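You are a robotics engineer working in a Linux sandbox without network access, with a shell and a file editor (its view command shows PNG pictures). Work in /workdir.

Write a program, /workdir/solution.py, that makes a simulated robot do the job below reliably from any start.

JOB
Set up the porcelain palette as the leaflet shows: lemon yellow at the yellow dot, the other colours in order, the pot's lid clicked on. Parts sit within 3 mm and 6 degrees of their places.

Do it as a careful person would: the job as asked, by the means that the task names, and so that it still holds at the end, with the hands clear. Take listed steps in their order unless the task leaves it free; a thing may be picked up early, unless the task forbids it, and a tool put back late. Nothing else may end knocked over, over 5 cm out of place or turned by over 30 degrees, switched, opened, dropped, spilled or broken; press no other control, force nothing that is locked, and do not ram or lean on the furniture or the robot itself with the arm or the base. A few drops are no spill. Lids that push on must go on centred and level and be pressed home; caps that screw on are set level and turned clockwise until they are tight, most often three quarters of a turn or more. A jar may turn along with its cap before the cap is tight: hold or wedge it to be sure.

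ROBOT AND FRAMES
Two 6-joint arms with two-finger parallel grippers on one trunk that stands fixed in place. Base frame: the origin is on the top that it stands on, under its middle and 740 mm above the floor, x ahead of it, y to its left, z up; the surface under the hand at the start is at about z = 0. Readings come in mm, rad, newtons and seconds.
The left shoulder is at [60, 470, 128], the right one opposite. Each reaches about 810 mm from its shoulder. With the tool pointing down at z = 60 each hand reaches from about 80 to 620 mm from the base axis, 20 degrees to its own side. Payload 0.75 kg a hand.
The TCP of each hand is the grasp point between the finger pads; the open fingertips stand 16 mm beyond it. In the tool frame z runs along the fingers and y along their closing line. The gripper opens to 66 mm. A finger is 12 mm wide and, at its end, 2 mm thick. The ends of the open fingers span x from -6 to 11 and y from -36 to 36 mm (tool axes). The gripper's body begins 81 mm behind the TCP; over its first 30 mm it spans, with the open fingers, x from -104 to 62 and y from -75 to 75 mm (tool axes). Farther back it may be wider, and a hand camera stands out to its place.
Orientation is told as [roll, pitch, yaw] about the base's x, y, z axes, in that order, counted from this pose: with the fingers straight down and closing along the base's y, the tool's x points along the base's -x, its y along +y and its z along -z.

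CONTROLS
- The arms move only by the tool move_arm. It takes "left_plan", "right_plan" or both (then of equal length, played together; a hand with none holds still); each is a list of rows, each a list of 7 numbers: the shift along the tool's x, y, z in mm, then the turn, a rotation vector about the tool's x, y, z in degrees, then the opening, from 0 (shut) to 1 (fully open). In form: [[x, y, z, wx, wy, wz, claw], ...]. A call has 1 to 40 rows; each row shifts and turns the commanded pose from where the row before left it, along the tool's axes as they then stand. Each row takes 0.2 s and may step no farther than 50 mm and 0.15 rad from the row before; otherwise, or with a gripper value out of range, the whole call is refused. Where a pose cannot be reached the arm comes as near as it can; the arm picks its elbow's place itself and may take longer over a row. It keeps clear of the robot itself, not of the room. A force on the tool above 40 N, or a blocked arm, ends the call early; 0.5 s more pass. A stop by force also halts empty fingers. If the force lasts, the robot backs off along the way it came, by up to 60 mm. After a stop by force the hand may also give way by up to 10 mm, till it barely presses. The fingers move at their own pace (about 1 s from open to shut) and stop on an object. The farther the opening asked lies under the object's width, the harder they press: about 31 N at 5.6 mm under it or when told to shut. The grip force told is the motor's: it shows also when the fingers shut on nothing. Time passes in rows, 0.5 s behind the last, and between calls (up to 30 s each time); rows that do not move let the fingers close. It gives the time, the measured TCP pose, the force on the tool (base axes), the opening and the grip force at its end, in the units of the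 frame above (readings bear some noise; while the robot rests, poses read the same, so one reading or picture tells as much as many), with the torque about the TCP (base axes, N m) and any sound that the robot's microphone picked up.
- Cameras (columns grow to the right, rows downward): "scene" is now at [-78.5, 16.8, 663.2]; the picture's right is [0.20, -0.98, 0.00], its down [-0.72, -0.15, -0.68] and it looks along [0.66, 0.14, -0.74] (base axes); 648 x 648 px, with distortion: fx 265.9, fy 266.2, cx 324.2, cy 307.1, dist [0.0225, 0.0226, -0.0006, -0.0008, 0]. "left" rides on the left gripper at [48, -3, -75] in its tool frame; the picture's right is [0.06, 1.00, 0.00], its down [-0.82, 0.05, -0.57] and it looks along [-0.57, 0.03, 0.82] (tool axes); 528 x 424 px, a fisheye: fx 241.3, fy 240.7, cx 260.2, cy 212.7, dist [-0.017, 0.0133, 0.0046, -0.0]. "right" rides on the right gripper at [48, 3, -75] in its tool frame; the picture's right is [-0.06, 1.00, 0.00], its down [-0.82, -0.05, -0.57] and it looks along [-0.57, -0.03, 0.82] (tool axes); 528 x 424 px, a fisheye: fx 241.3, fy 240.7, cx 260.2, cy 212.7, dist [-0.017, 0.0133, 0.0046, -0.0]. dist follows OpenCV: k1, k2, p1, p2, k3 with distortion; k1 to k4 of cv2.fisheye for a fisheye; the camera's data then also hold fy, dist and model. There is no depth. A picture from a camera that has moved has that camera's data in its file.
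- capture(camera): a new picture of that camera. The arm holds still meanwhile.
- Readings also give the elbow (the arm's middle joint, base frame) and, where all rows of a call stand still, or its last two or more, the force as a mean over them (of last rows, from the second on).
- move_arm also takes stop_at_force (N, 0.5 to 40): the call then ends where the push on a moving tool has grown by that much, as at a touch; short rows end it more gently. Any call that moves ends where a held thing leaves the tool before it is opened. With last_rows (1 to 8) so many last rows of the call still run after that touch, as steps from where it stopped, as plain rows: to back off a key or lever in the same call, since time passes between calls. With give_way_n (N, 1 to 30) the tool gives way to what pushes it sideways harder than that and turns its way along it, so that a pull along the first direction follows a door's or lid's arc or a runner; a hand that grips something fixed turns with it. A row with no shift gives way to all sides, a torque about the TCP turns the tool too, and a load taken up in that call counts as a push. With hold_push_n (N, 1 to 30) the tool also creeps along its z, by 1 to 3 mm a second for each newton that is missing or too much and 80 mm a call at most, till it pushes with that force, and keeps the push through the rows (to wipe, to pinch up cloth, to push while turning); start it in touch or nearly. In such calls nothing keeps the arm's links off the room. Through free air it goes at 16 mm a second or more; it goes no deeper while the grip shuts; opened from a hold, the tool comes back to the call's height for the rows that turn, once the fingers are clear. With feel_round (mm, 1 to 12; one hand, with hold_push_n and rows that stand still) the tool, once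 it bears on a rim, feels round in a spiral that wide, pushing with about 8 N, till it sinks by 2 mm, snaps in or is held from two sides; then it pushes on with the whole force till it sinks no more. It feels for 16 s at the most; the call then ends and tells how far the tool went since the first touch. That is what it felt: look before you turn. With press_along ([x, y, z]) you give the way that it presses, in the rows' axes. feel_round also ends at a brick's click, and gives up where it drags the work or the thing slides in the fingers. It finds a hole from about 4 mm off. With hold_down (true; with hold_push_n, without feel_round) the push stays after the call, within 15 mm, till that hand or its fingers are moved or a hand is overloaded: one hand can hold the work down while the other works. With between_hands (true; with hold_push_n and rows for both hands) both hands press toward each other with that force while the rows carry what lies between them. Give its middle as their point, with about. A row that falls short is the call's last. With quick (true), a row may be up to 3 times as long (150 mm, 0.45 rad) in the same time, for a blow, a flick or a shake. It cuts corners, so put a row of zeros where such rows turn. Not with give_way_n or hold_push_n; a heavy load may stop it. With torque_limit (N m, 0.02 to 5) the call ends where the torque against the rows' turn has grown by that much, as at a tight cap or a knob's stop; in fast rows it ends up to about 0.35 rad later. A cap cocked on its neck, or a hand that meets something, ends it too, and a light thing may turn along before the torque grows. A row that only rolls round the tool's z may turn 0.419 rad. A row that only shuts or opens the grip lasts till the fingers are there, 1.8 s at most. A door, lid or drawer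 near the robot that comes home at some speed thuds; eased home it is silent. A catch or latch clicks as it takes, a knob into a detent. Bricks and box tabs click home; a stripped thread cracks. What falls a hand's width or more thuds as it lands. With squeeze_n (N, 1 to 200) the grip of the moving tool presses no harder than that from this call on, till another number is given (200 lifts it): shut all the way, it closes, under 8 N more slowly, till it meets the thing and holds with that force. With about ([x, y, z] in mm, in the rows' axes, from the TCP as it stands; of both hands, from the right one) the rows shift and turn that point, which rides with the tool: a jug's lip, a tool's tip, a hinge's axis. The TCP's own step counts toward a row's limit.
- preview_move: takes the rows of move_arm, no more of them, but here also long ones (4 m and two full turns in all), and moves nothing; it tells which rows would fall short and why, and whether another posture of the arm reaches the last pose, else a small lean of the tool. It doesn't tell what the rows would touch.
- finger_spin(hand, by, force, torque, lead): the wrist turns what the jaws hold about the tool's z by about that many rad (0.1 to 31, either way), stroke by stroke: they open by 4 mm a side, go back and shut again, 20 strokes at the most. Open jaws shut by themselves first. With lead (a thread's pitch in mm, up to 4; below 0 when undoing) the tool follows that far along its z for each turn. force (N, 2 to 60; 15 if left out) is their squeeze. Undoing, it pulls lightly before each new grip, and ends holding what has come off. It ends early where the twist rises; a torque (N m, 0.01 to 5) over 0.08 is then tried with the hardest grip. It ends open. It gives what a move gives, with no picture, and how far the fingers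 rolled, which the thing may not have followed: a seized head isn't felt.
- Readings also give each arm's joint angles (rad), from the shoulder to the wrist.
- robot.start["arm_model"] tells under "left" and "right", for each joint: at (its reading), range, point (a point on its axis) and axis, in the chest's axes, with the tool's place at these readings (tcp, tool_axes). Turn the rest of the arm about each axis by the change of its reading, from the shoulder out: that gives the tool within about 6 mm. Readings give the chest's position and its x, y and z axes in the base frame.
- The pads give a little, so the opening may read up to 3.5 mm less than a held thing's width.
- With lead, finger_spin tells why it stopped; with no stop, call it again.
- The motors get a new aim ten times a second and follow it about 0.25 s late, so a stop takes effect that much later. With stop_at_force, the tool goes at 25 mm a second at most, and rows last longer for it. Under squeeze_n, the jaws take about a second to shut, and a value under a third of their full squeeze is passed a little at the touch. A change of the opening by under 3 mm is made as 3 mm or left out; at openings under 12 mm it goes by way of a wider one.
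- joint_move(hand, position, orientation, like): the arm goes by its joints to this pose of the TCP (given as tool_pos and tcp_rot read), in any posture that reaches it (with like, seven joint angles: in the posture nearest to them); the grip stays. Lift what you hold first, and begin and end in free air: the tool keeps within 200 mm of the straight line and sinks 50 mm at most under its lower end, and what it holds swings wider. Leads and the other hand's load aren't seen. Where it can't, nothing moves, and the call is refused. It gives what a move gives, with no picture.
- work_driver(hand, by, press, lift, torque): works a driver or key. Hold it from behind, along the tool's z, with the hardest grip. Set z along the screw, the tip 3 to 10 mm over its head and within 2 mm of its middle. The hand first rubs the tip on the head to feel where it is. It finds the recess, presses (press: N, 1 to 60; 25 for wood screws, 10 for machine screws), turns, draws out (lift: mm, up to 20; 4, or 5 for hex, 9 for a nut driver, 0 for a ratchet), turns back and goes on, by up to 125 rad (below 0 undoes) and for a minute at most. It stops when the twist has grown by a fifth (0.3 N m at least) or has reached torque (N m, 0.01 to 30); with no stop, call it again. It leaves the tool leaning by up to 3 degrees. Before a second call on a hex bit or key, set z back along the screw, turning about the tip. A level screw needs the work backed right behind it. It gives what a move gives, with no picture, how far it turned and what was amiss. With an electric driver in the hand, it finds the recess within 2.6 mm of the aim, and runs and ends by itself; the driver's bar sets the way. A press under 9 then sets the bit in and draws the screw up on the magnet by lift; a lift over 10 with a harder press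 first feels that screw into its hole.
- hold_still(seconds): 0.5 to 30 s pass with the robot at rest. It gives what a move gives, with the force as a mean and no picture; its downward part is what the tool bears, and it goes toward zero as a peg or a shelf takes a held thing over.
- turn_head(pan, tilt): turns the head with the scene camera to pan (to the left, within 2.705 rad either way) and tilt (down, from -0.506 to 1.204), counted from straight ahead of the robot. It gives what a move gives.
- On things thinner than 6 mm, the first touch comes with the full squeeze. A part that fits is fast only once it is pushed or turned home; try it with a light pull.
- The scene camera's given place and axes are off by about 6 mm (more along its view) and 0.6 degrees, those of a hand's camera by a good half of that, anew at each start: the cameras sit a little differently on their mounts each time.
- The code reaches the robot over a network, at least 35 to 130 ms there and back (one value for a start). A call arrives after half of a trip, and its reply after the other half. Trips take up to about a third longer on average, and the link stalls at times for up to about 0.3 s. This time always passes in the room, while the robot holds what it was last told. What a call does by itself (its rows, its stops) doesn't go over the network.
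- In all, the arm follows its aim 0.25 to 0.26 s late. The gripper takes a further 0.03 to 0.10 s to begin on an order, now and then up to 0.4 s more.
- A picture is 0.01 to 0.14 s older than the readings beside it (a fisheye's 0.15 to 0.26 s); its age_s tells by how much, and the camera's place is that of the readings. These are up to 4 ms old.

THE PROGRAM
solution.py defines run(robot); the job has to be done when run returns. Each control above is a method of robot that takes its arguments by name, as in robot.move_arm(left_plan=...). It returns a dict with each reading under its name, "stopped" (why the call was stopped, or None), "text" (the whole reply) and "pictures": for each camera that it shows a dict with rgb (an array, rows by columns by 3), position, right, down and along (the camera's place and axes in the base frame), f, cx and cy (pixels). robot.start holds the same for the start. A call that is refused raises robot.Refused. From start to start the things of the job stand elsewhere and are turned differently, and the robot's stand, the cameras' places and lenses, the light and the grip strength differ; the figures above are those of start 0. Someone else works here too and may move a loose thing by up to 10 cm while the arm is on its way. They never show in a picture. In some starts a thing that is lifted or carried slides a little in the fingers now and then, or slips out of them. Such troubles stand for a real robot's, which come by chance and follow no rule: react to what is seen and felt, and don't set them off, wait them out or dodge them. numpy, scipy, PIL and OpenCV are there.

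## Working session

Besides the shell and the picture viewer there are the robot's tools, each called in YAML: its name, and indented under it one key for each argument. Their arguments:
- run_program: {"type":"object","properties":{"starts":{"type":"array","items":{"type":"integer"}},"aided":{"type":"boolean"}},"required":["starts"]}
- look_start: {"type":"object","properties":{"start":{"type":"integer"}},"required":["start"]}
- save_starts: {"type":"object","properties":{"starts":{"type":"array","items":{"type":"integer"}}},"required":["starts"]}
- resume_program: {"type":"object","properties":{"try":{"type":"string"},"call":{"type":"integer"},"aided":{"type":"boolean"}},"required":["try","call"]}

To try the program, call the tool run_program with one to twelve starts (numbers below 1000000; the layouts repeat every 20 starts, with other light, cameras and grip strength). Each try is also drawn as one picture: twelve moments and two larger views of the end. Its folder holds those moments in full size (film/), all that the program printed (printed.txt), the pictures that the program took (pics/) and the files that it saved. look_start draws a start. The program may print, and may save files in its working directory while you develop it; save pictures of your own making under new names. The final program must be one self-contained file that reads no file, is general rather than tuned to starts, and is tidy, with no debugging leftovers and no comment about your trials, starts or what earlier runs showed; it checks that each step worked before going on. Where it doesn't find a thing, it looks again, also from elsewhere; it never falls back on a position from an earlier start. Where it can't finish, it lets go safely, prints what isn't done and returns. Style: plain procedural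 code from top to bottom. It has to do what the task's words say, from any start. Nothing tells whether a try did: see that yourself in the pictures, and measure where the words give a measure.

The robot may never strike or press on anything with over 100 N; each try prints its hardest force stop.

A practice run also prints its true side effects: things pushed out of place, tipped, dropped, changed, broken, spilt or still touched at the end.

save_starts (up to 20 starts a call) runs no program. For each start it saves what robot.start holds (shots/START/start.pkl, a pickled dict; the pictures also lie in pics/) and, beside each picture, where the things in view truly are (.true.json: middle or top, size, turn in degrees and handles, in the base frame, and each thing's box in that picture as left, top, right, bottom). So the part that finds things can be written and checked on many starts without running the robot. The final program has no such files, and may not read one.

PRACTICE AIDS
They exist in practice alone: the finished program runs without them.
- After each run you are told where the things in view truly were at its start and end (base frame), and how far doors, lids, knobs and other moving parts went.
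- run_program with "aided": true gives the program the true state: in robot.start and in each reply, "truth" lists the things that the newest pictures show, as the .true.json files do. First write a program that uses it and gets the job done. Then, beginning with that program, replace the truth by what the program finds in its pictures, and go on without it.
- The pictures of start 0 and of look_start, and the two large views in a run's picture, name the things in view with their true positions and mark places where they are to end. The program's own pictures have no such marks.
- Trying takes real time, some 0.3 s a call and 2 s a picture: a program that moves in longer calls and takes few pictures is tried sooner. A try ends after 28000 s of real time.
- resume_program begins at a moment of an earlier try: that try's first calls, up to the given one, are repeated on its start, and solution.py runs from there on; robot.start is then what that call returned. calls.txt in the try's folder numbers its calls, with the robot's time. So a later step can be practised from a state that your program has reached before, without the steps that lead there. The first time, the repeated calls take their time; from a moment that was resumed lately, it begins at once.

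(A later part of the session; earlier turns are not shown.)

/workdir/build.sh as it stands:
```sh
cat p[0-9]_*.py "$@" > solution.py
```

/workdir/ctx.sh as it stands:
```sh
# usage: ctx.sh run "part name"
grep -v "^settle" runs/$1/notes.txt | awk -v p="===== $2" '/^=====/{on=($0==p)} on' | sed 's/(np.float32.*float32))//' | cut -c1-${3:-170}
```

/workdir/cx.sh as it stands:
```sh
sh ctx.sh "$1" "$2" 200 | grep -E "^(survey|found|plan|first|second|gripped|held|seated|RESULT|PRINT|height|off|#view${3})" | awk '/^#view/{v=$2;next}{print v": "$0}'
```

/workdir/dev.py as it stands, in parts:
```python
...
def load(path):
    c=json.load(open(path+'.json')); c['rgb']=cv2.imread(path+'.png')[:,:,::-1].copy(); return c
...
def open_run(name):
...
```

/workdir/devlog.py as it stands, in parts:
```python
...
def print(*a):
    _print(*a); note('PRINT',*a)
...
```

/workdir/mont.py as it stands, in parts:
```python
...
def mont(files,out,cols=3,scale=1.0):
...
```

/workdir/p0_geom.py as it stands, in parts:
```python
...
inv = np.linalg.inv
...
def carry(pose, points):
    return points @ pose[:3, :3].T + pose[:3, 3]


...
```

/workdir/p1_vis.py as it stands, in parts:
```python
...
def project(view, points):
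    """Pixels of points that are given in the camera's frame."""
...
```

run_program:
  starts: [22,23,25,26]

```text
start 22: the program ran to its end; ended at 9192 s after 3937 calls; force stops 0; side effects: none; picture: runs/032_start22/film.png
truly, at the start (base frame, mm): porcelain palette middle [351.0, -7.0, 7.0], turned -93.0 degrees; lemon yellow paint well middle [306.0, 315.0, 14.0], turned -105.0 degrees; ochre paint well middle [242.0, -407.0, 14.0], turned -90.0 degrees; orange paint well middle [233.0, 410.0, 14.0], turned -95.0 degrees; scarlet paint well middle [330.0, -407.0, 14.0], turned 85.0 degrees; rose paint well middle [205.0, 249.0, 14.0], turned -100.0 degrees; violet paint well middle [242.0, -243.0, 14.0], turned -85.0 degrees; ultramarine paint well middle [330.0, -243.0, 14.0], turned 85.0 degrees; turquoise paint well middle [291.0, 234.0, 14.0], turned 80.0 degrees; sap green paint well middle [219.0, 330.0, 14.0], turned 85.0 degrees; burnt sienna paint well middle [242.0, -325.0, 14.0], turned 85.0 degrees; slate grey paint well middle [320.0, 395.0, 14.0], turned 80.0 degrees; lamp black paint well middle [330.0, -325.0, 14.0], turned -85.0 degrees; small mixing cup middle [406.0, 380.0, 14.0], turned -100.0 degrees; small mixing cup middle [378.0, 219.0, 14.0], turned -100.0 degrees; small mixing cup middle [418.0, -243.0, 14.0], turned -90.0 degrees
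truly, at the end (base frame, mm): porcelain palette middle [350.0, -8.0, 7.0], turned -93.0 degrees; lemon yellow paint well middle [275.0, -4.0, 18.0], turned 88.0 degrees; ochre paint well middle [288.0, 33.0, 18.0], turned 57.0 degrees; orange paint well middle [316.0, 59.0, 18.0], turned 27.0 degrees; scarlet paint well middle [287.0, -235.0, 21.0], turned 110.0 degrees; rose paint well middle [392.0, 55.0, 18.0], turned -32.0 degrees; violet paint well middle [417.0, 26.0, 18.0], turned -63.0 degrees; ultramarine paint well middle [425.0, -11.0, 18.0], turned -93.0 degrees; turquoise paint well middle [414.0, -48.0, 18.0], turned -123.0 degrees; sap green paint well middle [384.0, -74.0, 18.0], turned -153.0 degrees; burnt sienna paint well middle [346.0, -82.0, 18.0], turned 178.0 degrees; slate grey paint well middle [310.0, -70.0, 18.0], turned 147.0 degrees; lamp black paint well middle [238.0, -178.0, 19.0], turned -135.0 degrees; small mixing cup middle [423.0, 319.0, 26.0], turned -58.0 degrees; small mixing cup middle [254.0, 99.0, 18.0], turned 47.0 degrees; small mixing cup middle [244.0, -103.0, 18.0], turned -1.0 degrees
ot found
scarlet: not found
scarlet: not found
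scarlet: not found
scarlet: not found
scarlet: not found
rose: dropped on purpose
violet: dropped on purpose
ultramarine: dropped on purpose
turquoise: dropped on purpose
sap green: stopped in row 5 (right hand): the held thing left the tool; the commanded pose is now the measured one
sap green: dropped on purpose
burnt sienna: dropped on purpose
burnt sienna: not where it was seen
burnt sienna: not where it was seen
burnt sienna: not where it was seen
burnt sienna: not where it was seen
burnt sienna: not where it was seen
burnt sienna: not where it was seen
burnt sienna: not where it was seen
burnt sienna: not where it was seen
burnt sienna: not where it was seen
burnt sienna: not where it was seen
burnt sienna: not where it was seen
slate grey: dropped on purpose
lamp black: dropped on purpose
lamp black: not found
lamp black: not found
lamp black: not found
lamp black: not found
lamp black: not found
lamp black: not found
lamp black: not found
lamp black: not found
lamp black: not found
lamp black: not found
lamp black: not found
cup 1: dropped on purpose
cup 1: not found
cup 1: not found
cup 1: not found
cup 1: not found
cup 1: not found
cup 1: not found
cup 1: not found
cup 1: not found
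cup 1: not found
cup 1: not found
cup 1: not found
cup 2: dropped on purpose
cup 3: dropped on purpose
cup 4: dropped on purpose
pot: dropped on purpose
pot: stopped in row 10 (left hand): the held thing left the tool; the commanded pose is now the measured one
pot: not found
pot: not found
pot: not found
pot: not found
lid: dropped on purpose
scarlet: not found
scarlet: not found
scarlet: not found
scarlet: not found
scarlet: not found
scarlet: not found
scarlet: not found
scarlet: not found
scarlet: not found
scarlet: not found
scarlet: not found
scarlet: not found
burnt sienna: stopped in row 5 (right hand): the held thing left the tool; the commanded pose is now the measured one
lamp black: not found
lamp black: not found
lamp black: not found
lamp black: not found
lamp black: not found
lamp black: not found
lamp black: not found
lamp black: not found
lamp black: not found
lamp black: not found
lamp black: not found
lamp black: not found
cup 1: not where it was seen
cup 1: out of reach
cup 1: out of reach
cup 1: out of reach
cup 1: out of reach
cup 1: out of reach
cup 1: out of reach
cup 1: out of reach
cup 1: out of reach
cup 1: out of reach
cup 1: out of reach
cup 1: out of reach
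Not done: scarlet, lamp black, cup 1

start 23: the program ran to its end; ended at 4475 s after 2092 calls; force stops 0; side effects: none; picture: runs/032_start23/film.png
truly, at the start (base frame, mm): porcelain palette middle [342.0, 82.0, 7.0], turned -85.0 degrees; lemon yellow paint well middle [318.0, 391.0, 14.0], turned -97.0 degrees; ochre paint well middle [242.0, -307.0, 14.0], turned -90.0 degrees; orange paint well middle [233.0, 475.0, 14.0], turned -87.0 degrees; scarlet paint well middle [330.0, -307.0, 14.0], turned 85.0 degrees; rose paint well middle [228.0, 311.0, 14.0], turned -92.0 degrees; violet paint well middle [242.0, -143.0, 14.0], turned -85.0 degrees; ultramarine paint well middle [330.0, -143.0, 14.0], turned 85.0 degrees; turquoise paint well middle [316.0, 309.0, 14.0], turned 88.0 degrees; sap green paint well middle [230.0, 393.0, 14.0], turned 93.0 degrees; burnt sienna paint well middle [242.0, -225.0, 14.0], turned 85.0 degrees; slate grey paint well middle [321.0, 473.0, 14.0], turned 88.0 degrees; lamp black paint well middle [330.0, -225.0, 14.0], turned -85.0 degrees; small mixing cup middle [409.0, 470.0, 14.0], turned -92.0 degrees; small mixing cup middle [404.0, 306.0, 14.0], turned -92.0 degrees; small mixing cup middle [418.0, -143.0, 14.0], turned -90.0 degrees
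truly, at the end (base frame, mm): porcelain palette middle [341.0, 82.0, 7.0], turned -85.0 degrees; lemon yellow paint well middle [266.0, 76.0, 18.0], turned 95.0 degrees; ochre paint well middle [223.0, -270.0, 21.0], turned 0.0 degrees; orange paint well middle [298.0, 144.0, 18.0], turned 35.0 degrees; scarlet paint well middle [334.0, 157.0, 18.0], turned 5.0 degrees; rose paint well middle [373.0, 150.0, 18.0], turned -25.0 degrees; violet paint well middle [403.0, 126.0, 18.0], turned -55.0 degrees; ultramarine paint well middle [416.0, 89.0, 18.0], turned -85.0 degrees; turquoise paint well middle [409.0, 51.0, 18.0], turned -116.0 degrees; sap green paint well middle [384.0, 21.0, 18.0], turned -145.0 degrees; burnt sienna paint well middle [347.0, 7.0, 18.0], turned -175.0 degrees; slate grey paint well middle [309.0, 15.0, 18.0], turned 155.0 degrees; lamp black paint well middle [280.0, 40.0, 18.0], turned 124.0 degrees; small mixing cup middle [433.0, 191.0, 18.0], turned -1.0 degrees; small mixing cup middle [232.0, 175.0, 18.0], turned -90.0 degrees; small mixing cup middle [450.0, -10.0, 18.0], turned -56.0 degrees
lemon yellow: not clearly seen
lemon yellow: dropped on purpose
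ochre: dropped on purpose
ochre: not found
ochre: not found
ochre: not found
ochre: not found
ochre: not found
ochre: not found
ochre: not found
ochre: not found
ochre: not found
ochre: not found
ochre: not found
orange: dropped on purpose
scarlet: dropped on purpose
scarlet: out of reach
scarlet: not where it was seen
scarlet: not where it was seen
rose: dropped on purpose
violet: stopped in row 5 (right hand): the held thing left the tool; the commanded pose is now the measured one
violet: dropped on purpose
ultramarine: dropped on purpose
turquoise: dropped on purpose
turquoise: not where it was seen
sap green: dropped on purpose
burnt sienna: dropped on purpose
slate grey: dropped on purpose
lamp black: dropped on purpose
cup 1: dropped on purpose
cup 2: dropped on purpose
cup 3: dropped on purpose
cup 4: dropped on purpose
pot: dropped on purpose
lid: dropped on purpose
lid: not found
lid: not found
ochre: not found
ochre: not found
ochre: not found
ochre: not found
ochre: not found
ochre: not found
ochre: not found
ochre: not found
ochre: not found
ochre: not found
ochre: not found
ochre: not found
Not done: ochre

start 25: the program ran to its end; ended at 4322 s after 2176 calls; force stops 0; side effects: none; picture: runs/032_start25/film.png
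truly, at the start (base frame, mm): porcelain palette middle [344.0, -28.0, 7.0], turned -93.0 degrees; lemon yellow paint well middle [306.0, 277.0, 14.0], turned -92.0 degrees; ochre paint well middle [246.0, -411.0, 14.0], turned -89.0 degrees; orange paint well middle [214.0, 354.0, 14.0], turned -82.0 degrees; scarlet paint well middle [334.0, -410.0, 14.0], turned 86.0 degrees; rose paint well middle [223.0, 190.0, 14.0], turned -87.0 degrees; violet paint well middle [244.0, -247.0, 14.0], turned -84.0 degrees; ultramarine paint well middle [332.0, -246.0, 14.0], turned 86.0 degrees; turquoise paint well middle [311.0, 196.0, 14.0], turned 93.0 degrees; sap green paint well middle [218.0, 272.0, 14.0], turned 98.0 degrees; burnt sienna paint well middle [245.0, -329.0, 14.0], turned 86.0 degrees; slate grey paint well middle [302.0, 359.0, 14.0], turned 93.0 degrees; lamp black paint well middle [333.0, -328.0, 14.0], turned -84.0 degrees; small mixing cup middle [389.0, 364.0, 14.0], turned -87.0 degrees; small mixing cup middle [399.0, 201.0, 14.0], turned -87.0 degrees; small mixing cup middle [420.0, -244.0, 14.0], turned -89.0 degrees
truly, at the end (base frame, mm): porcelain palette middle [344.0, -28.0, 7.0], turned -93.0 degrees; lemon yellow paint well middle [269.0, -23.0, 18.0], turned 87.0 degrees; ochre paint well middle [281.0, 14.0, 18.0], turned 57.0 degrees; orange paint well middle [310.0, 39.0, 18.0], turned 26.0 degrees; scarlet paint well middle [348.0, 47.0, 18.0], turned -3.0 degrees; rose paint well middle [385.0, 35.0, 18.0], turned -34.0 degrees; violet paint well middle [411.0, 6.0, 18.0], turned -63.0 degrees; ultramarine paint well middle [418.0, -32.0, 18.0], turned -93.0 degrees; turquoise paint well middle [407.0, -69.0, 18.0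], turned -123.0 degrees; sap green paint well middle [378.0, -95.0, 18.0], turned -153.0 degrees; burnt sienna paint well middle [339.0, -103.0, 18.0], turned 177.0 degrees; slate grey paint well middle [302.0, -91.0, 18.0], turned 147.0 degrees; lamp black paint well middle [277.0, -62.0, 18.0], turned 117.0 degrees; small mixing cup middle [248.0, 79.0, 18.0], turned 134.0 degrees; small mixing cup middle [451.0, 67.0, 18.0], turned 40.0 degrees; small mixing cup middle [237.0, -123.0, 18.0], turned -56.0 degrees
lemon yellow: dropped on purpose
ochre: dropped on purpose
orange: dropped on purpose
orange: not found
orange: not found
orange: not found
orange: not found
orange: not found
orange: not found
orange: not found
orange: not found
orange: not found
orange: not found
orange: not found
scarlet: dropped on purpose
rose: dropped on purpose
violet: dropped on purpose
ultramarine: dropped on purpose
turquoise: dropped on purpose
sap green: dropped on purpose
burnt sienna: dropped on purpose
slate grey: dropped on purpose
lamp black: dropped on purpose
cup 1: dropped on purpose
cup 2: dropped on purpose
cup 3: dropped on purpose
cup 4: dropped on purpose
pot: dropped on purpose
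pot: not found
pot: not found
pot: not found
pot: out of reach
pot: not found
pot: not found
pot: not found
pot: not found
pot: not found
pot: not found
pot: not found
pot: not found
pot: not found
pot: not found
pot: not found
pot: not found
pot: not found
pot: not found
pot: not found
pot: not found
pot: not found
pot: not found
pot: not found
Not done: pot, lid, the lid's click

start 26: the program ran to its end; ended at 6748 s after 3104 calls; force stops 0; side effects: none; picture: runs/032_start26/film.png
truly, at the start (base frame, mm): porcelain palette middle [352.0, 76.0, 7.0], turned -85.0 degrees; lemon yellow paint well middle [308.0, 378.0, 14.0], turned -97.0 degrees; ochre paint well middle [242.0, -305.0, 14.0], turned -93.0 degrees; orange paint well middle [224.0, 464.0, 14.0], turned -87.0 degrees; scarlet paint well middle [329.0, -310.0, 14.0], turned 82.0 degrees; rose paint well middle [217.0, 300.0, 14.0], turned -92.0 degrees; violet paint well middle [251.0, -141.0, 14.0], turned -88.0 degrees; ultramarine paint well middle [339.0, -147.0, 14.0], turned 82.0 degrees; turquoise paint well middle [305.0, 296.0, 14.0], turned 88.0 degrees; sap green paint well middle [220.0, 382.0, 14.0], turned 93.0 degrees; burnt sienna paint well middle [246.0, -223.0, 14.0], turned 82.0 degrees; slate grey paint well middle [312.0, 460.0, 14.0], turned 88.0 degrees; lamp black paint well middle [334.0, -228.0, 14.0], turned -88.0 degrees; small mixing cup middle [400.0, 456.0, 14.0], turned -92.0 degrees; small mixing cup middle [393.0, 293.0, 14.0], turned -92.0 degrees; small mixing cup middle [427.0, -152.0, 14.0], turned -93.0 degrees
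truly, at the end (base frame, mm): porcelain palette middle [354.0, 72.0, 7.0], turned -87.0 degrees; lemon yellow paint well middle [340.0, 349.0, 14.0], turned 79.0 degrees; ochre paint well middle [288.0, 106.0, 18.0], turned 63.0 degrees; orange paint well middle [313.0, 135.0, 18.0], turned 33.0 degrees; scarlet paint well middle [350.0, 147.0, 18.0], turned 3.0 degrees; rose paint well middle [389.0, 139.0, 18.0], turned -27.0 degrees; violet paint well middle [418.0, 113.0, 18.0], turned -57.0 degrees; ultramarine paint well middle [430.0, 77.0, 18.0], turned -87.0 degrees; turquoise paint well middle [422.0, 38.0, 18.0], turned -117.0 degrees; sap green paint well middle [395.0, 9.0, 18.0], turned -147.0 degrees; burnt sienna paint well middle [358.0, -4.0, 18.0], turned -177.0 degrees; slate grey paint well middle [320.0, 5.0, 18.0], turned 153.0 degrees; lamp black paint well middle [291.0, 30.0, 18.0], turned 123.0 degrees; small mixing cup middle [411.0, 410.0, 26.0], turned -17.0 degrees; small mixing cup middle [450.0, 179.0, 18.0], turned -29.0 degrees; small mixing cup middle [461.0, -23.0, 18.0], turned 18.0 degrees
lemon yellow: not clearly seen
lemon yellow: dropped on purpose
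lemon yellow: not found
lemon yellow: not found
lemon yellow: not found
lemon yellow: not found
lemon yellow: not found
lemon yellow: not found
lemon yellow: not found
lemon yellow: not found
lemon yellow: not found
lemon yellow: not found
ochre: dropped on purpose
orange: dropped on purpose
scarlet: dropped on purpose
rose: dropped on purpose
rose: does not go in
violet: dropped on purpose
ultramarine: dropped on purpose
turquoise: dropped on purpose
turquoise: does not sit in its place
sap green: dropped on purpose
sap green: not clearly seen
burnt sienna: dropped on purpose
slate grey: dropped on purpose
lamp black: dropped on purpose
cup 1: dropped on purpose
cup 2: missed
cup 2: missed
cup 2: not where it was seen
cup 2: not found
cup 2: missed
cup 2: not where it was seen
cup 2: not found
cup 2: not where it was seen
cup 2: not found
cup 2: missed
cup 2: not where it was seen
cup 2: out of reach
cup 3: dropped on purpose
cup 4: dropped on purpose
pot: dropped on purpose
lid: dropped on purpose
lid: not where it was seen
lid: not found
lid: not found
lid: not found
lid: not found
lid: missed
lid: not where it was seen
lid: not where it was seen
lid: not found
lid: not where it was seen
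lid: not where it was seen
lemon yellow: not found
lemon yellow: not found
lemon yellow: not found
lemon yellow: not found
lemon yellow: not found
lemon yellow: not found
lemon yellow: not found
lemon yellow: not found
lemon yellow: not found
lemon yellow: not found
lemon yellow: not found
lemon yellow: not found
cup 2: not where it was seen
cup 2: not where it was seen
cup 2: not where it was seen
cup 2: not where it was seen
cup 2: missed
cup 2: missed
cup 2: not where it was seen
cup 2: not where it was seen
cup 2: not where it was seen
cup 2: not where it was seen
cup 2: not where it was seen
cup 2: not where it was seen
lid: missed
lid: not where it was seen
lid: missed
lid: not where it was seen
lid: not where it was seen
lid: not where it was seen
lid: not where it was seen
lid: not where it was seen
lid: not where it was seen
lid: not where it was seen
lid: not where it was seen
lid: missed
Not done: lemon yellow, cup 2, lid, the lid's click
```

```bash
cd /workdir && sh build.sh devlog.py && grep -c DROP runs/032*/notes.txt && cat mont.py && cat > t64.py <<'E'
from dev import *
# scene view right after each drop whose part took more than one further attempt
ims=[]
for r in sys.argv[1:]:
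    L,view=open_run(r);vid=-1;want=None;cur=None;items=[]
    for l in L:
        if l[0]=='view':
            vid+=1
            if want is not None: items.append([want,vid,0]);want=None
        if l[0]=='note':
            a=l[1]
            if a[0]=='DROP': want=a
            if a[0]=='PRINT' and items and a[1].startswith(items[-1][0][1]) and 'purpose' not in a[1] and 'left the' not in a[1]: items[-1][2]+=1
    for a,i,n in items:
        if n>=2:
            v=view(i);c=project(v,carry(inv(v['pose']),np.r_[a[4],10.])).astype(int)
            im=np.clip(v['rgb'],0,255).astype(np.uint8)[:,:,::-1][c[1]-50:c[1]+50,c[0]-50:c[0]+50]
            im=cv2.resize(im,None,fx=3.6,fy=3.6,interpolation=cv2.INTER_CUBIC);cv2.putText(im,f'{r[-2:]} {a[1]} v{i} z{a[5]:.0f} n{n}',(5,20),0,.6,(0,255,0),2);ims.append(im)
            print(r,a,i,n)
mont(ims,'v/a.png',4)
E
python t64.py 032_start22 032_start23 032_start25 032_start26
```

```text
runs/032_start22/notes.txt:18
runs/032_start23/notes.txt:18
runs/032_start25/notes.txt:17
runs/032_start26/notes.txt:17
import sys,cv2,numpy as np,os
def mont(files,out,cols=3,scale=1.0):
    ims=[]
    for f in files:
        im=cv2.imread(f) if isinstance(f,str) else f
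        if scale!=1: im=cv2.resize(im,None,fx=scale,fy=scale,interpolation=cv2.INTER_CUBIC if scale>1 else cv2.INTER_AREA)
        im=np.ascontiguousarray(im)
        if isinstance(f,str): cv2.putText(im,os.path.basename(f)[:-4],(5,20),0,0.6,(0,255,0),2)
        ims.append(im)
    H=max(i.shape[0] for i in ims);W=max(i.shape[1] for i in ims)
    ims=[cv2.copyMakeBorder(i,0,H-i.shape[0],0,W-i.shape[1],0) for i in ims]
    while len(ims)%cols: ims.append(ims[0]*0)
    cv2.imwrite(out,np.vstack([np.hstack(ims[i:i+cols]) for i in range(0,len(ims),cols)]))
if __name__=='__main__':
    mont(sys.argv[4:],sys.argv[1],int(sys.argv[2]),float(sys.argv[3]))
032_start22 ('DROP', 'scarlet', 6, 23, array([ 260.31, -251.28]), np.float64(44.240178289001406)) 61 11
032_start22 ('DROP', 'burnt sienna', 11, 17, array([348.43, -83.73]), np.float64(52.926546570691436)) 305 11
032_start22 ('DROP', 'lamp black', 19, 32, array([ 296.52, -119.39]), np.float64(64.20000657997414)) 392 11
032_start22 ('DROP', 'cup 1', 8, 42, array([414.28, 307.4 ]), np.float64(73.17980768489825)) 550 11
032_start22 ('DROP', 'pot', 9, 22, array([360.59, 120.01]), np.float64(49.92887279164479)) 748 4
032_start23 ('DROP', 'ochre', 4, 19, array([ 200.19, -193.55]), np.float64(45.11703297494941)) 23 11
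032_start23 ('DROP', 'scarlet', 13, 20, array([ 228.86, -150.77]), np.float64(45.20008311199286)) 198 2
032_start23 ('DROP', 'lid', 12, 18, array([341.58,  85.99]), np.float64(81.46253914889971)) 426 2
032_start25 ('DROP', 'orange', 5, 20, array([246.92, 228.54]), np.float64(44.96343272934338)) 34 11
032_start25 ('DROP', 'pot', 4, 18, array([369.39, 161.48]), np.float64(41.767884343781525)) 397 23
032_start26 ('DROP', 'lemon yellow', 8, 29, array([303.59, 284.17]), np.float64(58.75312413022135)) 9 10
032_start26 ('DROP', 'lid', 14, 18, array([352.57,  70.94]), np.float64(79.0520415050642)) 517 23
```

View /workdir/v/a.png

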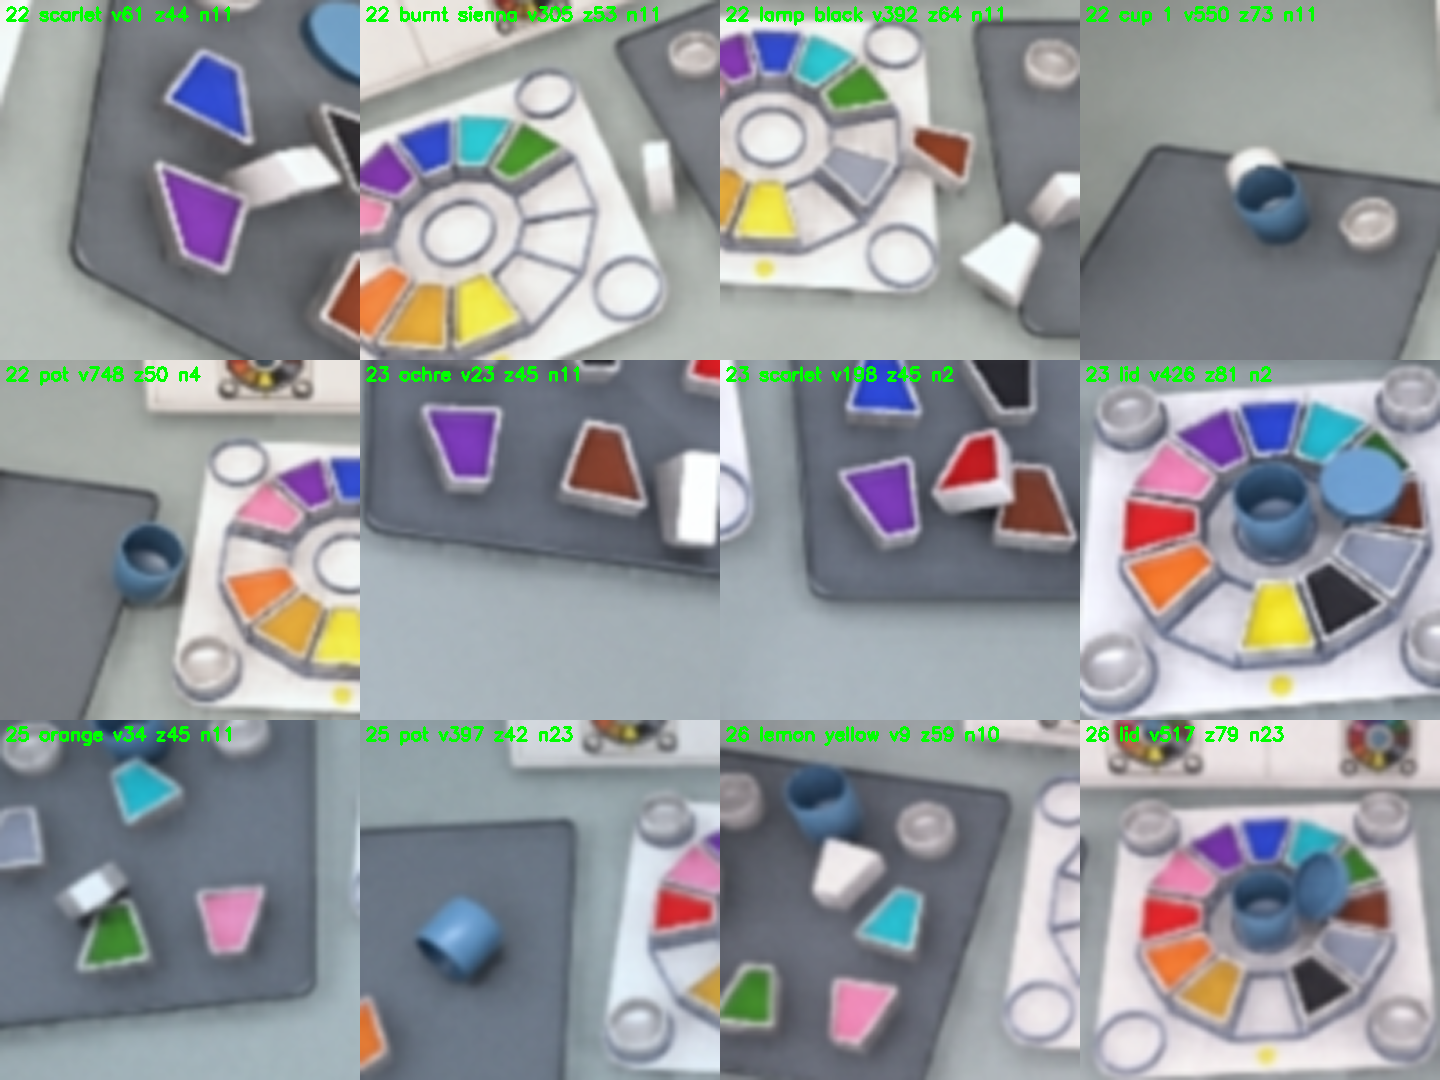

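```bash
cd /workdir && cat > t65.py <<'E'
import pickle,glob,numpy as np
np.set_printoptions(precision=0,suppress=True,linewidth=170)
for d in sorted(glob.glob('runs/0[23]*')):
    try: L=pickle.load(open(d+'/log.pkl','rb'))
    except Exception: continue
    N=[l[1] for l in L if l[0]=='note' and l[1] and isinstance(l[1][0],str)]
    for i,a in enumerate(N):
        if a[0]=='PRINT' and ('left the tool' in a[1] or 'slipped out' in a[1]):
            pre=[b for b in N[:i] if b[0] in('second','held','off','palette','bear')][-1][0]
            src=[b for b in N[:i] if b[0]=='second'][-1][1]
            nx=[b for b in N[i+1:] if b[0] in('second','=====')][:1]
            print(d[5:],a[1][:36],'|',pre,src,'->',*( [nx[0][1],nx[0][2]] if nx and nx[0][0]=='second' else ['LOST']))
E
python t65.py
```

```text
Traceback (most recent call last):
  File "/workdir/t65.py", line 8, in <module>
    if a[0]=='PRINT' and ('left the tool' in a[1] or 'slipped out' in a[1]):
                          ^^^^^^^^^^^^^^^^^^^^^^^
TypeError: argument of type 'bool' is not iterable
```

```bash
cd /workdir && sed -i "s/'left the tool' in a\[1\] or 'slipped out' in a\[1\]/'left the tool' in str(a[1]) or 'slipped out' in str(a[1])/" t65.py && python t65.py 2>&1 | tail -40
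```

```text
023_start3 lemon yellow: stopped in row 4 (left | held [318. 387.   5.] -> [312. 389.   6.] [1. 3.]
023_start3 lemon yellow: stopped in row 6 (left | held [312. 389.   6.] -> [300. 360.   8.] [1. 1.]
025_start1 ochre: stopped in row 11 (right hand | off [ 249. -519.    3.] -> [265. -76.   6.] [0. 3.]
025_start2 turquoise: stopped in row 5 (left ha | second [287. 231.   7.] -> [283. 234.   7.] [2. 2.]
025_start2 sap green: stopped in row 14 (left h | held [214. 325.   7.] -> [183. 198.  14.] [ 6. 12.]
026_start5 rose: stopped in row 12 (left hand): | held [221. 186.   6.] -> [382.  29.   9.] [1. 1.]
027_start10 violet: stopped in row 5 (left hand) | second [149.   4.   1.] -> [150.   5.   0.] [-5. -2.]
027_start14 scarlet: stopped in row 6 (right han | held [ 332. -317.    4.] -> [ 298. -264.    4.] [1. 4.]
029_start16 orange: stopped in row 5 (left hand) | second [104.   4.   2.] -> [111.  -9.  -1.] [-0.  2.]
031_start21 scarlet: stopped in row 12 (right ha | held [ 342. -511.    6.] -> LOST
031_start21 cup 1: stopped in row 5 (left hand): | held [403. 139.   4.] -> [403. 130.   4.] [-0.  1.]
032_start22 sap green: stopped in row 5 (right h | second [166.  38.   4.] -> [167.  36.   3.] [-0.  1.]
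032_start22 pot: stopped in row 10 (left hand):  | held [331. 160.   8.] -> [338.  62.  33.] [39. 10.]
032_start22 burnt sienna: stopped in row 5 (righ | held [ 125. -188.    3.] -> [ 130. -192.    3.] [-1. -2.]
032_start23 violet: stopped in row 5 (right hand | second [ 240. -129.    9.] -> [ 238. -131.    9.] [-1. -4.]
```

```bash
cd /workdir && sh cx.sh 032_start22 pot | awk '/left the tool/{f=1} f' | grep -v ": found" | awk '/first/{if($NF>b[$1]){b[$1]=$NF;l[$1]=$0};next}{for(k in l)print l[k];delete l;print}' | sort -n -s | cut -c1-130 | awk '!/first/ || $NF>0.6' | head -50; echo; sh cx.sh 032_start23 lid | grep -v ": found" | awk '/first/{if($NF>b[$1]){b[$1]=$NF;l[$1]=$0};next}{for(k in l)print l[k];delete l;print}' | sort -n -s | cut -c1-130 | awk '!/first/ || $NF>0.6'| head -50
```

```text
751: PRINT pot: stopped in row 10 (left hand): the held thing left the tool; the commanded pose is now the measured one
752: survey [340.2 -15.6] -3.04 3 6 0.83
753: survey [343.3 -20. ] -3.13 3 6 0.83
754: survey [338.4 -10.6] -3.19 3 6 0.83
755: survey [339.9 -15.7] -3.07 3 6 0.83
756: first [339.8  67.   19.1] [-18.6  52.   12.6] [29.6 -1.3] -46.82 55 0.64
757: first [347.9 -11.1   5.4] [ -4.8 -28.1  -1.3] [-11.4  12.4] -55.83 64 0.83
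765: PRINT pot: not found
766: survey [340.2 -15.7] -3.07 3 6 0.54
767: survey [343.2 -19.9] -3.13 3 6 0.54
768: survey [338.4 -10.5] -3.20 3 6 0.54
769: survey [339.9 -15.7] -3.05 3 6 0.54
770: first [338.8  66.3  19.4] [-19.5  51.3  13. ] [32.   1.8] -43.74 59 0.69
771: first [347.9 -11.1   5.9] [ -4.8 -28.1  -0.7] [-11.3  12.8] -56.11 65 0.84
779: PRINT pot: not found
780: survey [340.2 -15.6] -3.06 3 6 0.54
781: survey [343.1 -19.9] -3.12 3 6 0.54
782: survey [338.4 -10.6] -3.30 3 6 0.54
783: survey [340.2 -15.7] -3.02 3 6 0.54
785: first [347.7 -12.1   6. ] [ -5.  -29.2  -0.7] [-11.2  12.8] -55.76 64 0.83
793: PRINT pot: not found
794: survey [340.1 -15.7] -3.02 3 6 0.54
795: survey [343.3 -20. ] -3.13 3 6 0.54
796: survey [338.3 -10.5] -3.30 3 6 0.54
797: survey [340.  -15.7] -3.09 3 6 0.54
798: first [338.4  65.1  20.3] [-19.9  50.1  13.8] [33.8  4.4] -45.51 64 0.74
799: first [347.7 -11.3   5.6] [ -5.  -28.3  -1. ] [-11.1  12.2] -54.93 63 0.83
807: PRINT pot: not found
808: survey [340.2 -15.7] -3.10 3 6 0.49
809: survey [343.3 -19.9] -3.14 3 6 0.49
810: survey [338.4 -10.6] -3.22 3 6 0.49
811: survey [340.  -15.6] -3.07 3 6 0.49
812: first [338.3  64.4  19.6] [-20.1  49.5  13.1] [36.3  9.3] -54.54 76 0.88
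812: plan left 4.25 False (240, 10) [155.  40.] 30.00
813: first [336.6  64.6  31.4] [ 6.9 -9.6  8.8] [38.4  6.5] -55.79 53 0.98
813: plan left 1.28 True (30, -20) [340.  -15.6] -93.07
814: first [335.5  62.2  32.6] [-1.1 -2.3  1.2] [38.8  9.9] -54.45 72 0.94
814: plan left -2.83 True (30, -20) [340.  -15.6] -93.07
815: second [337.8  62.3  32.9] [38.7 10.4] -54.26 71 0.92 30.00
815: gripped 48.60 27.70
816: held [ 1.3  0.4  1.4 -0.8  0.1  0. ] [7, 54] 0.87 48.60
817: held [ 0.1 -0.1  0.2 -0.  -0.3  0. ] [56, 55] 0.89 48.60
818: held [-0.1 -0.   0.3 -0.   0.   0. ] [55, 54] 0.87 48.60
818: off [ 0.6 -0.7  0.2 -0.1  0.  -0.1]
819: held [-0.1  0.2  0.3  0.2  0.  -0. ] [48, 47] 0.76 48.60
819: off [ 0.4 -1.8 -1.1  0.  -0.1 -0.2]
820: held [-0.2 -0.   0.4  0.1  0.1  0. ] [49, 48] 0.78 48.60
820: off [ 0.2 -0.4  0.4 -0.1 -0.1 -0. ]
820: height 3.67
820: height 0.47

422: survey [350.8  78.4] 4.84 1 2 1.11
422: plan right 2.39 True (0, -28) [350.8  78.4] 64.84
423: first [ 415.  -218.6    5.8] [-0.3  1.9 -1. ] [-1.4 -1.7] -0.00 52 1.00
423: plan right 1.71 True (0, -28) [350.8  78.4] 64.84
424: second [ 414.1 -219.7    5.9] [-1.3 -1.7] 0.00 49 0.94 30.00
424: gripped 54.90 32.60
425: held [-0.2 -0.3  0.8 -0.   0.9 -0. ] [21, 39] 0.97 54.90
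425: PRINT lid: dropped on purpose
426: survey [350.5  78.3] 4.84 0 2 1.06
427: survey [351.1  83.2] 4.77 0 2 1.06
428: survey [347.3  74. ] 4.81 0 2 1.06
429: survey [350.7  78.3] 4.82 0 2 1.06
430: first [338.7  84.4  15.4] [ 9.5 -4.4  9.1] [ 0.2 -0.5] 64.86 48 1.00
432: first [353.2  79.3  17.4] [ 24.3 -12.2  13.3] [1.8 0.7] 64.83 45 0.87
439: PRINT lid: not found
440: survey [350.7  78.3] 4.82 0 2 0.65
441: survey [351.   83.3] 4.81 0 2 0.65
442: survey [347.4  74.1] 4.82 0 2 0.65
443: survey [350.8  78.4] 4.82 0 2 0.65
444: first [338.5  84.5  15.2] [ 9.3 -4.3  8.9] [ 0.4 -0.4] 64.86 48 1.00
446: first [354.5  79.6  18.1] [ 25.6 -11.9  14. ] [8.4 0.9] 65.27 44 0.85
447: first [229.5 167.8   7.9] [ 29.5 -32.2   3.9] [-13.5  34.6] -3.02 33 0.63
453: PRINT lid: not found
454: survey [350.8  78.4] 4.83 0 2 0.66
455: survey [350.9  83.2] 4.80 0 2 0.66
456: survey [347.4  74. ] 4.81 0 2 0.66
457: survey [350.7  78.4] 4.81 0 2 0.66
458: first [338.5  84.   16.9] [ 9.4 -4.7 10.6] [2.  0.8] 64.86 48 1.00
458: plan left 0.45 True (240, -10) [350.7  78.4] 4.81
459: first [358.2  24.1  28.8] [ 3.5 -0.8 -2.7] [-1.   1.2] 64.44 45 0.87
459: plan left -0.73 True (240, -10) [350.7  78.4] 4.81
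460: second [358.7  24.8  28.8] [-1.   1.4] 64.44 49 0.94 24.13
460: gripped 54.90 33.30
461: held [-0.3 -0.2  0.5  1.1  0.3  0. ] [15, 37] 0.88 54.90
462: held [-0.1  0.2  0.3 -0.4 -0.1  0. ] [30, 33] 0.71 54.90
463: held [ 0.   0.1  0.3  0.2  0.  -0. ] [33, 33] 0.79 54.90
463: off [ 1.1 -0.7  1.3 -0.2 -0.1  0.1]
464: held [-0.1  0.4  0.4 -0.1 -0.7 -0. ] [25, 25] 0.60 54.90
464: off [-0.4 -0.5  0.4 -0.  -0.1 -0.2]
464: height 7.27
464: height 6.27
464: height 0.97
464: height -1.13
465: held [-0.1  0.1  0.8 -0.9 -0.   0. ] [13, 27] 0.66 54.90 SLID [-0.1  0.1  0.8 -0.9 -0.   0. ]
465: seated? [-0.1  1.  -0.  -0.9  0.   0. ]
466: RESULT lid [ 0.7  0.6 -0.1  0.  -0.   0. ] 40 0.77 1.00
```

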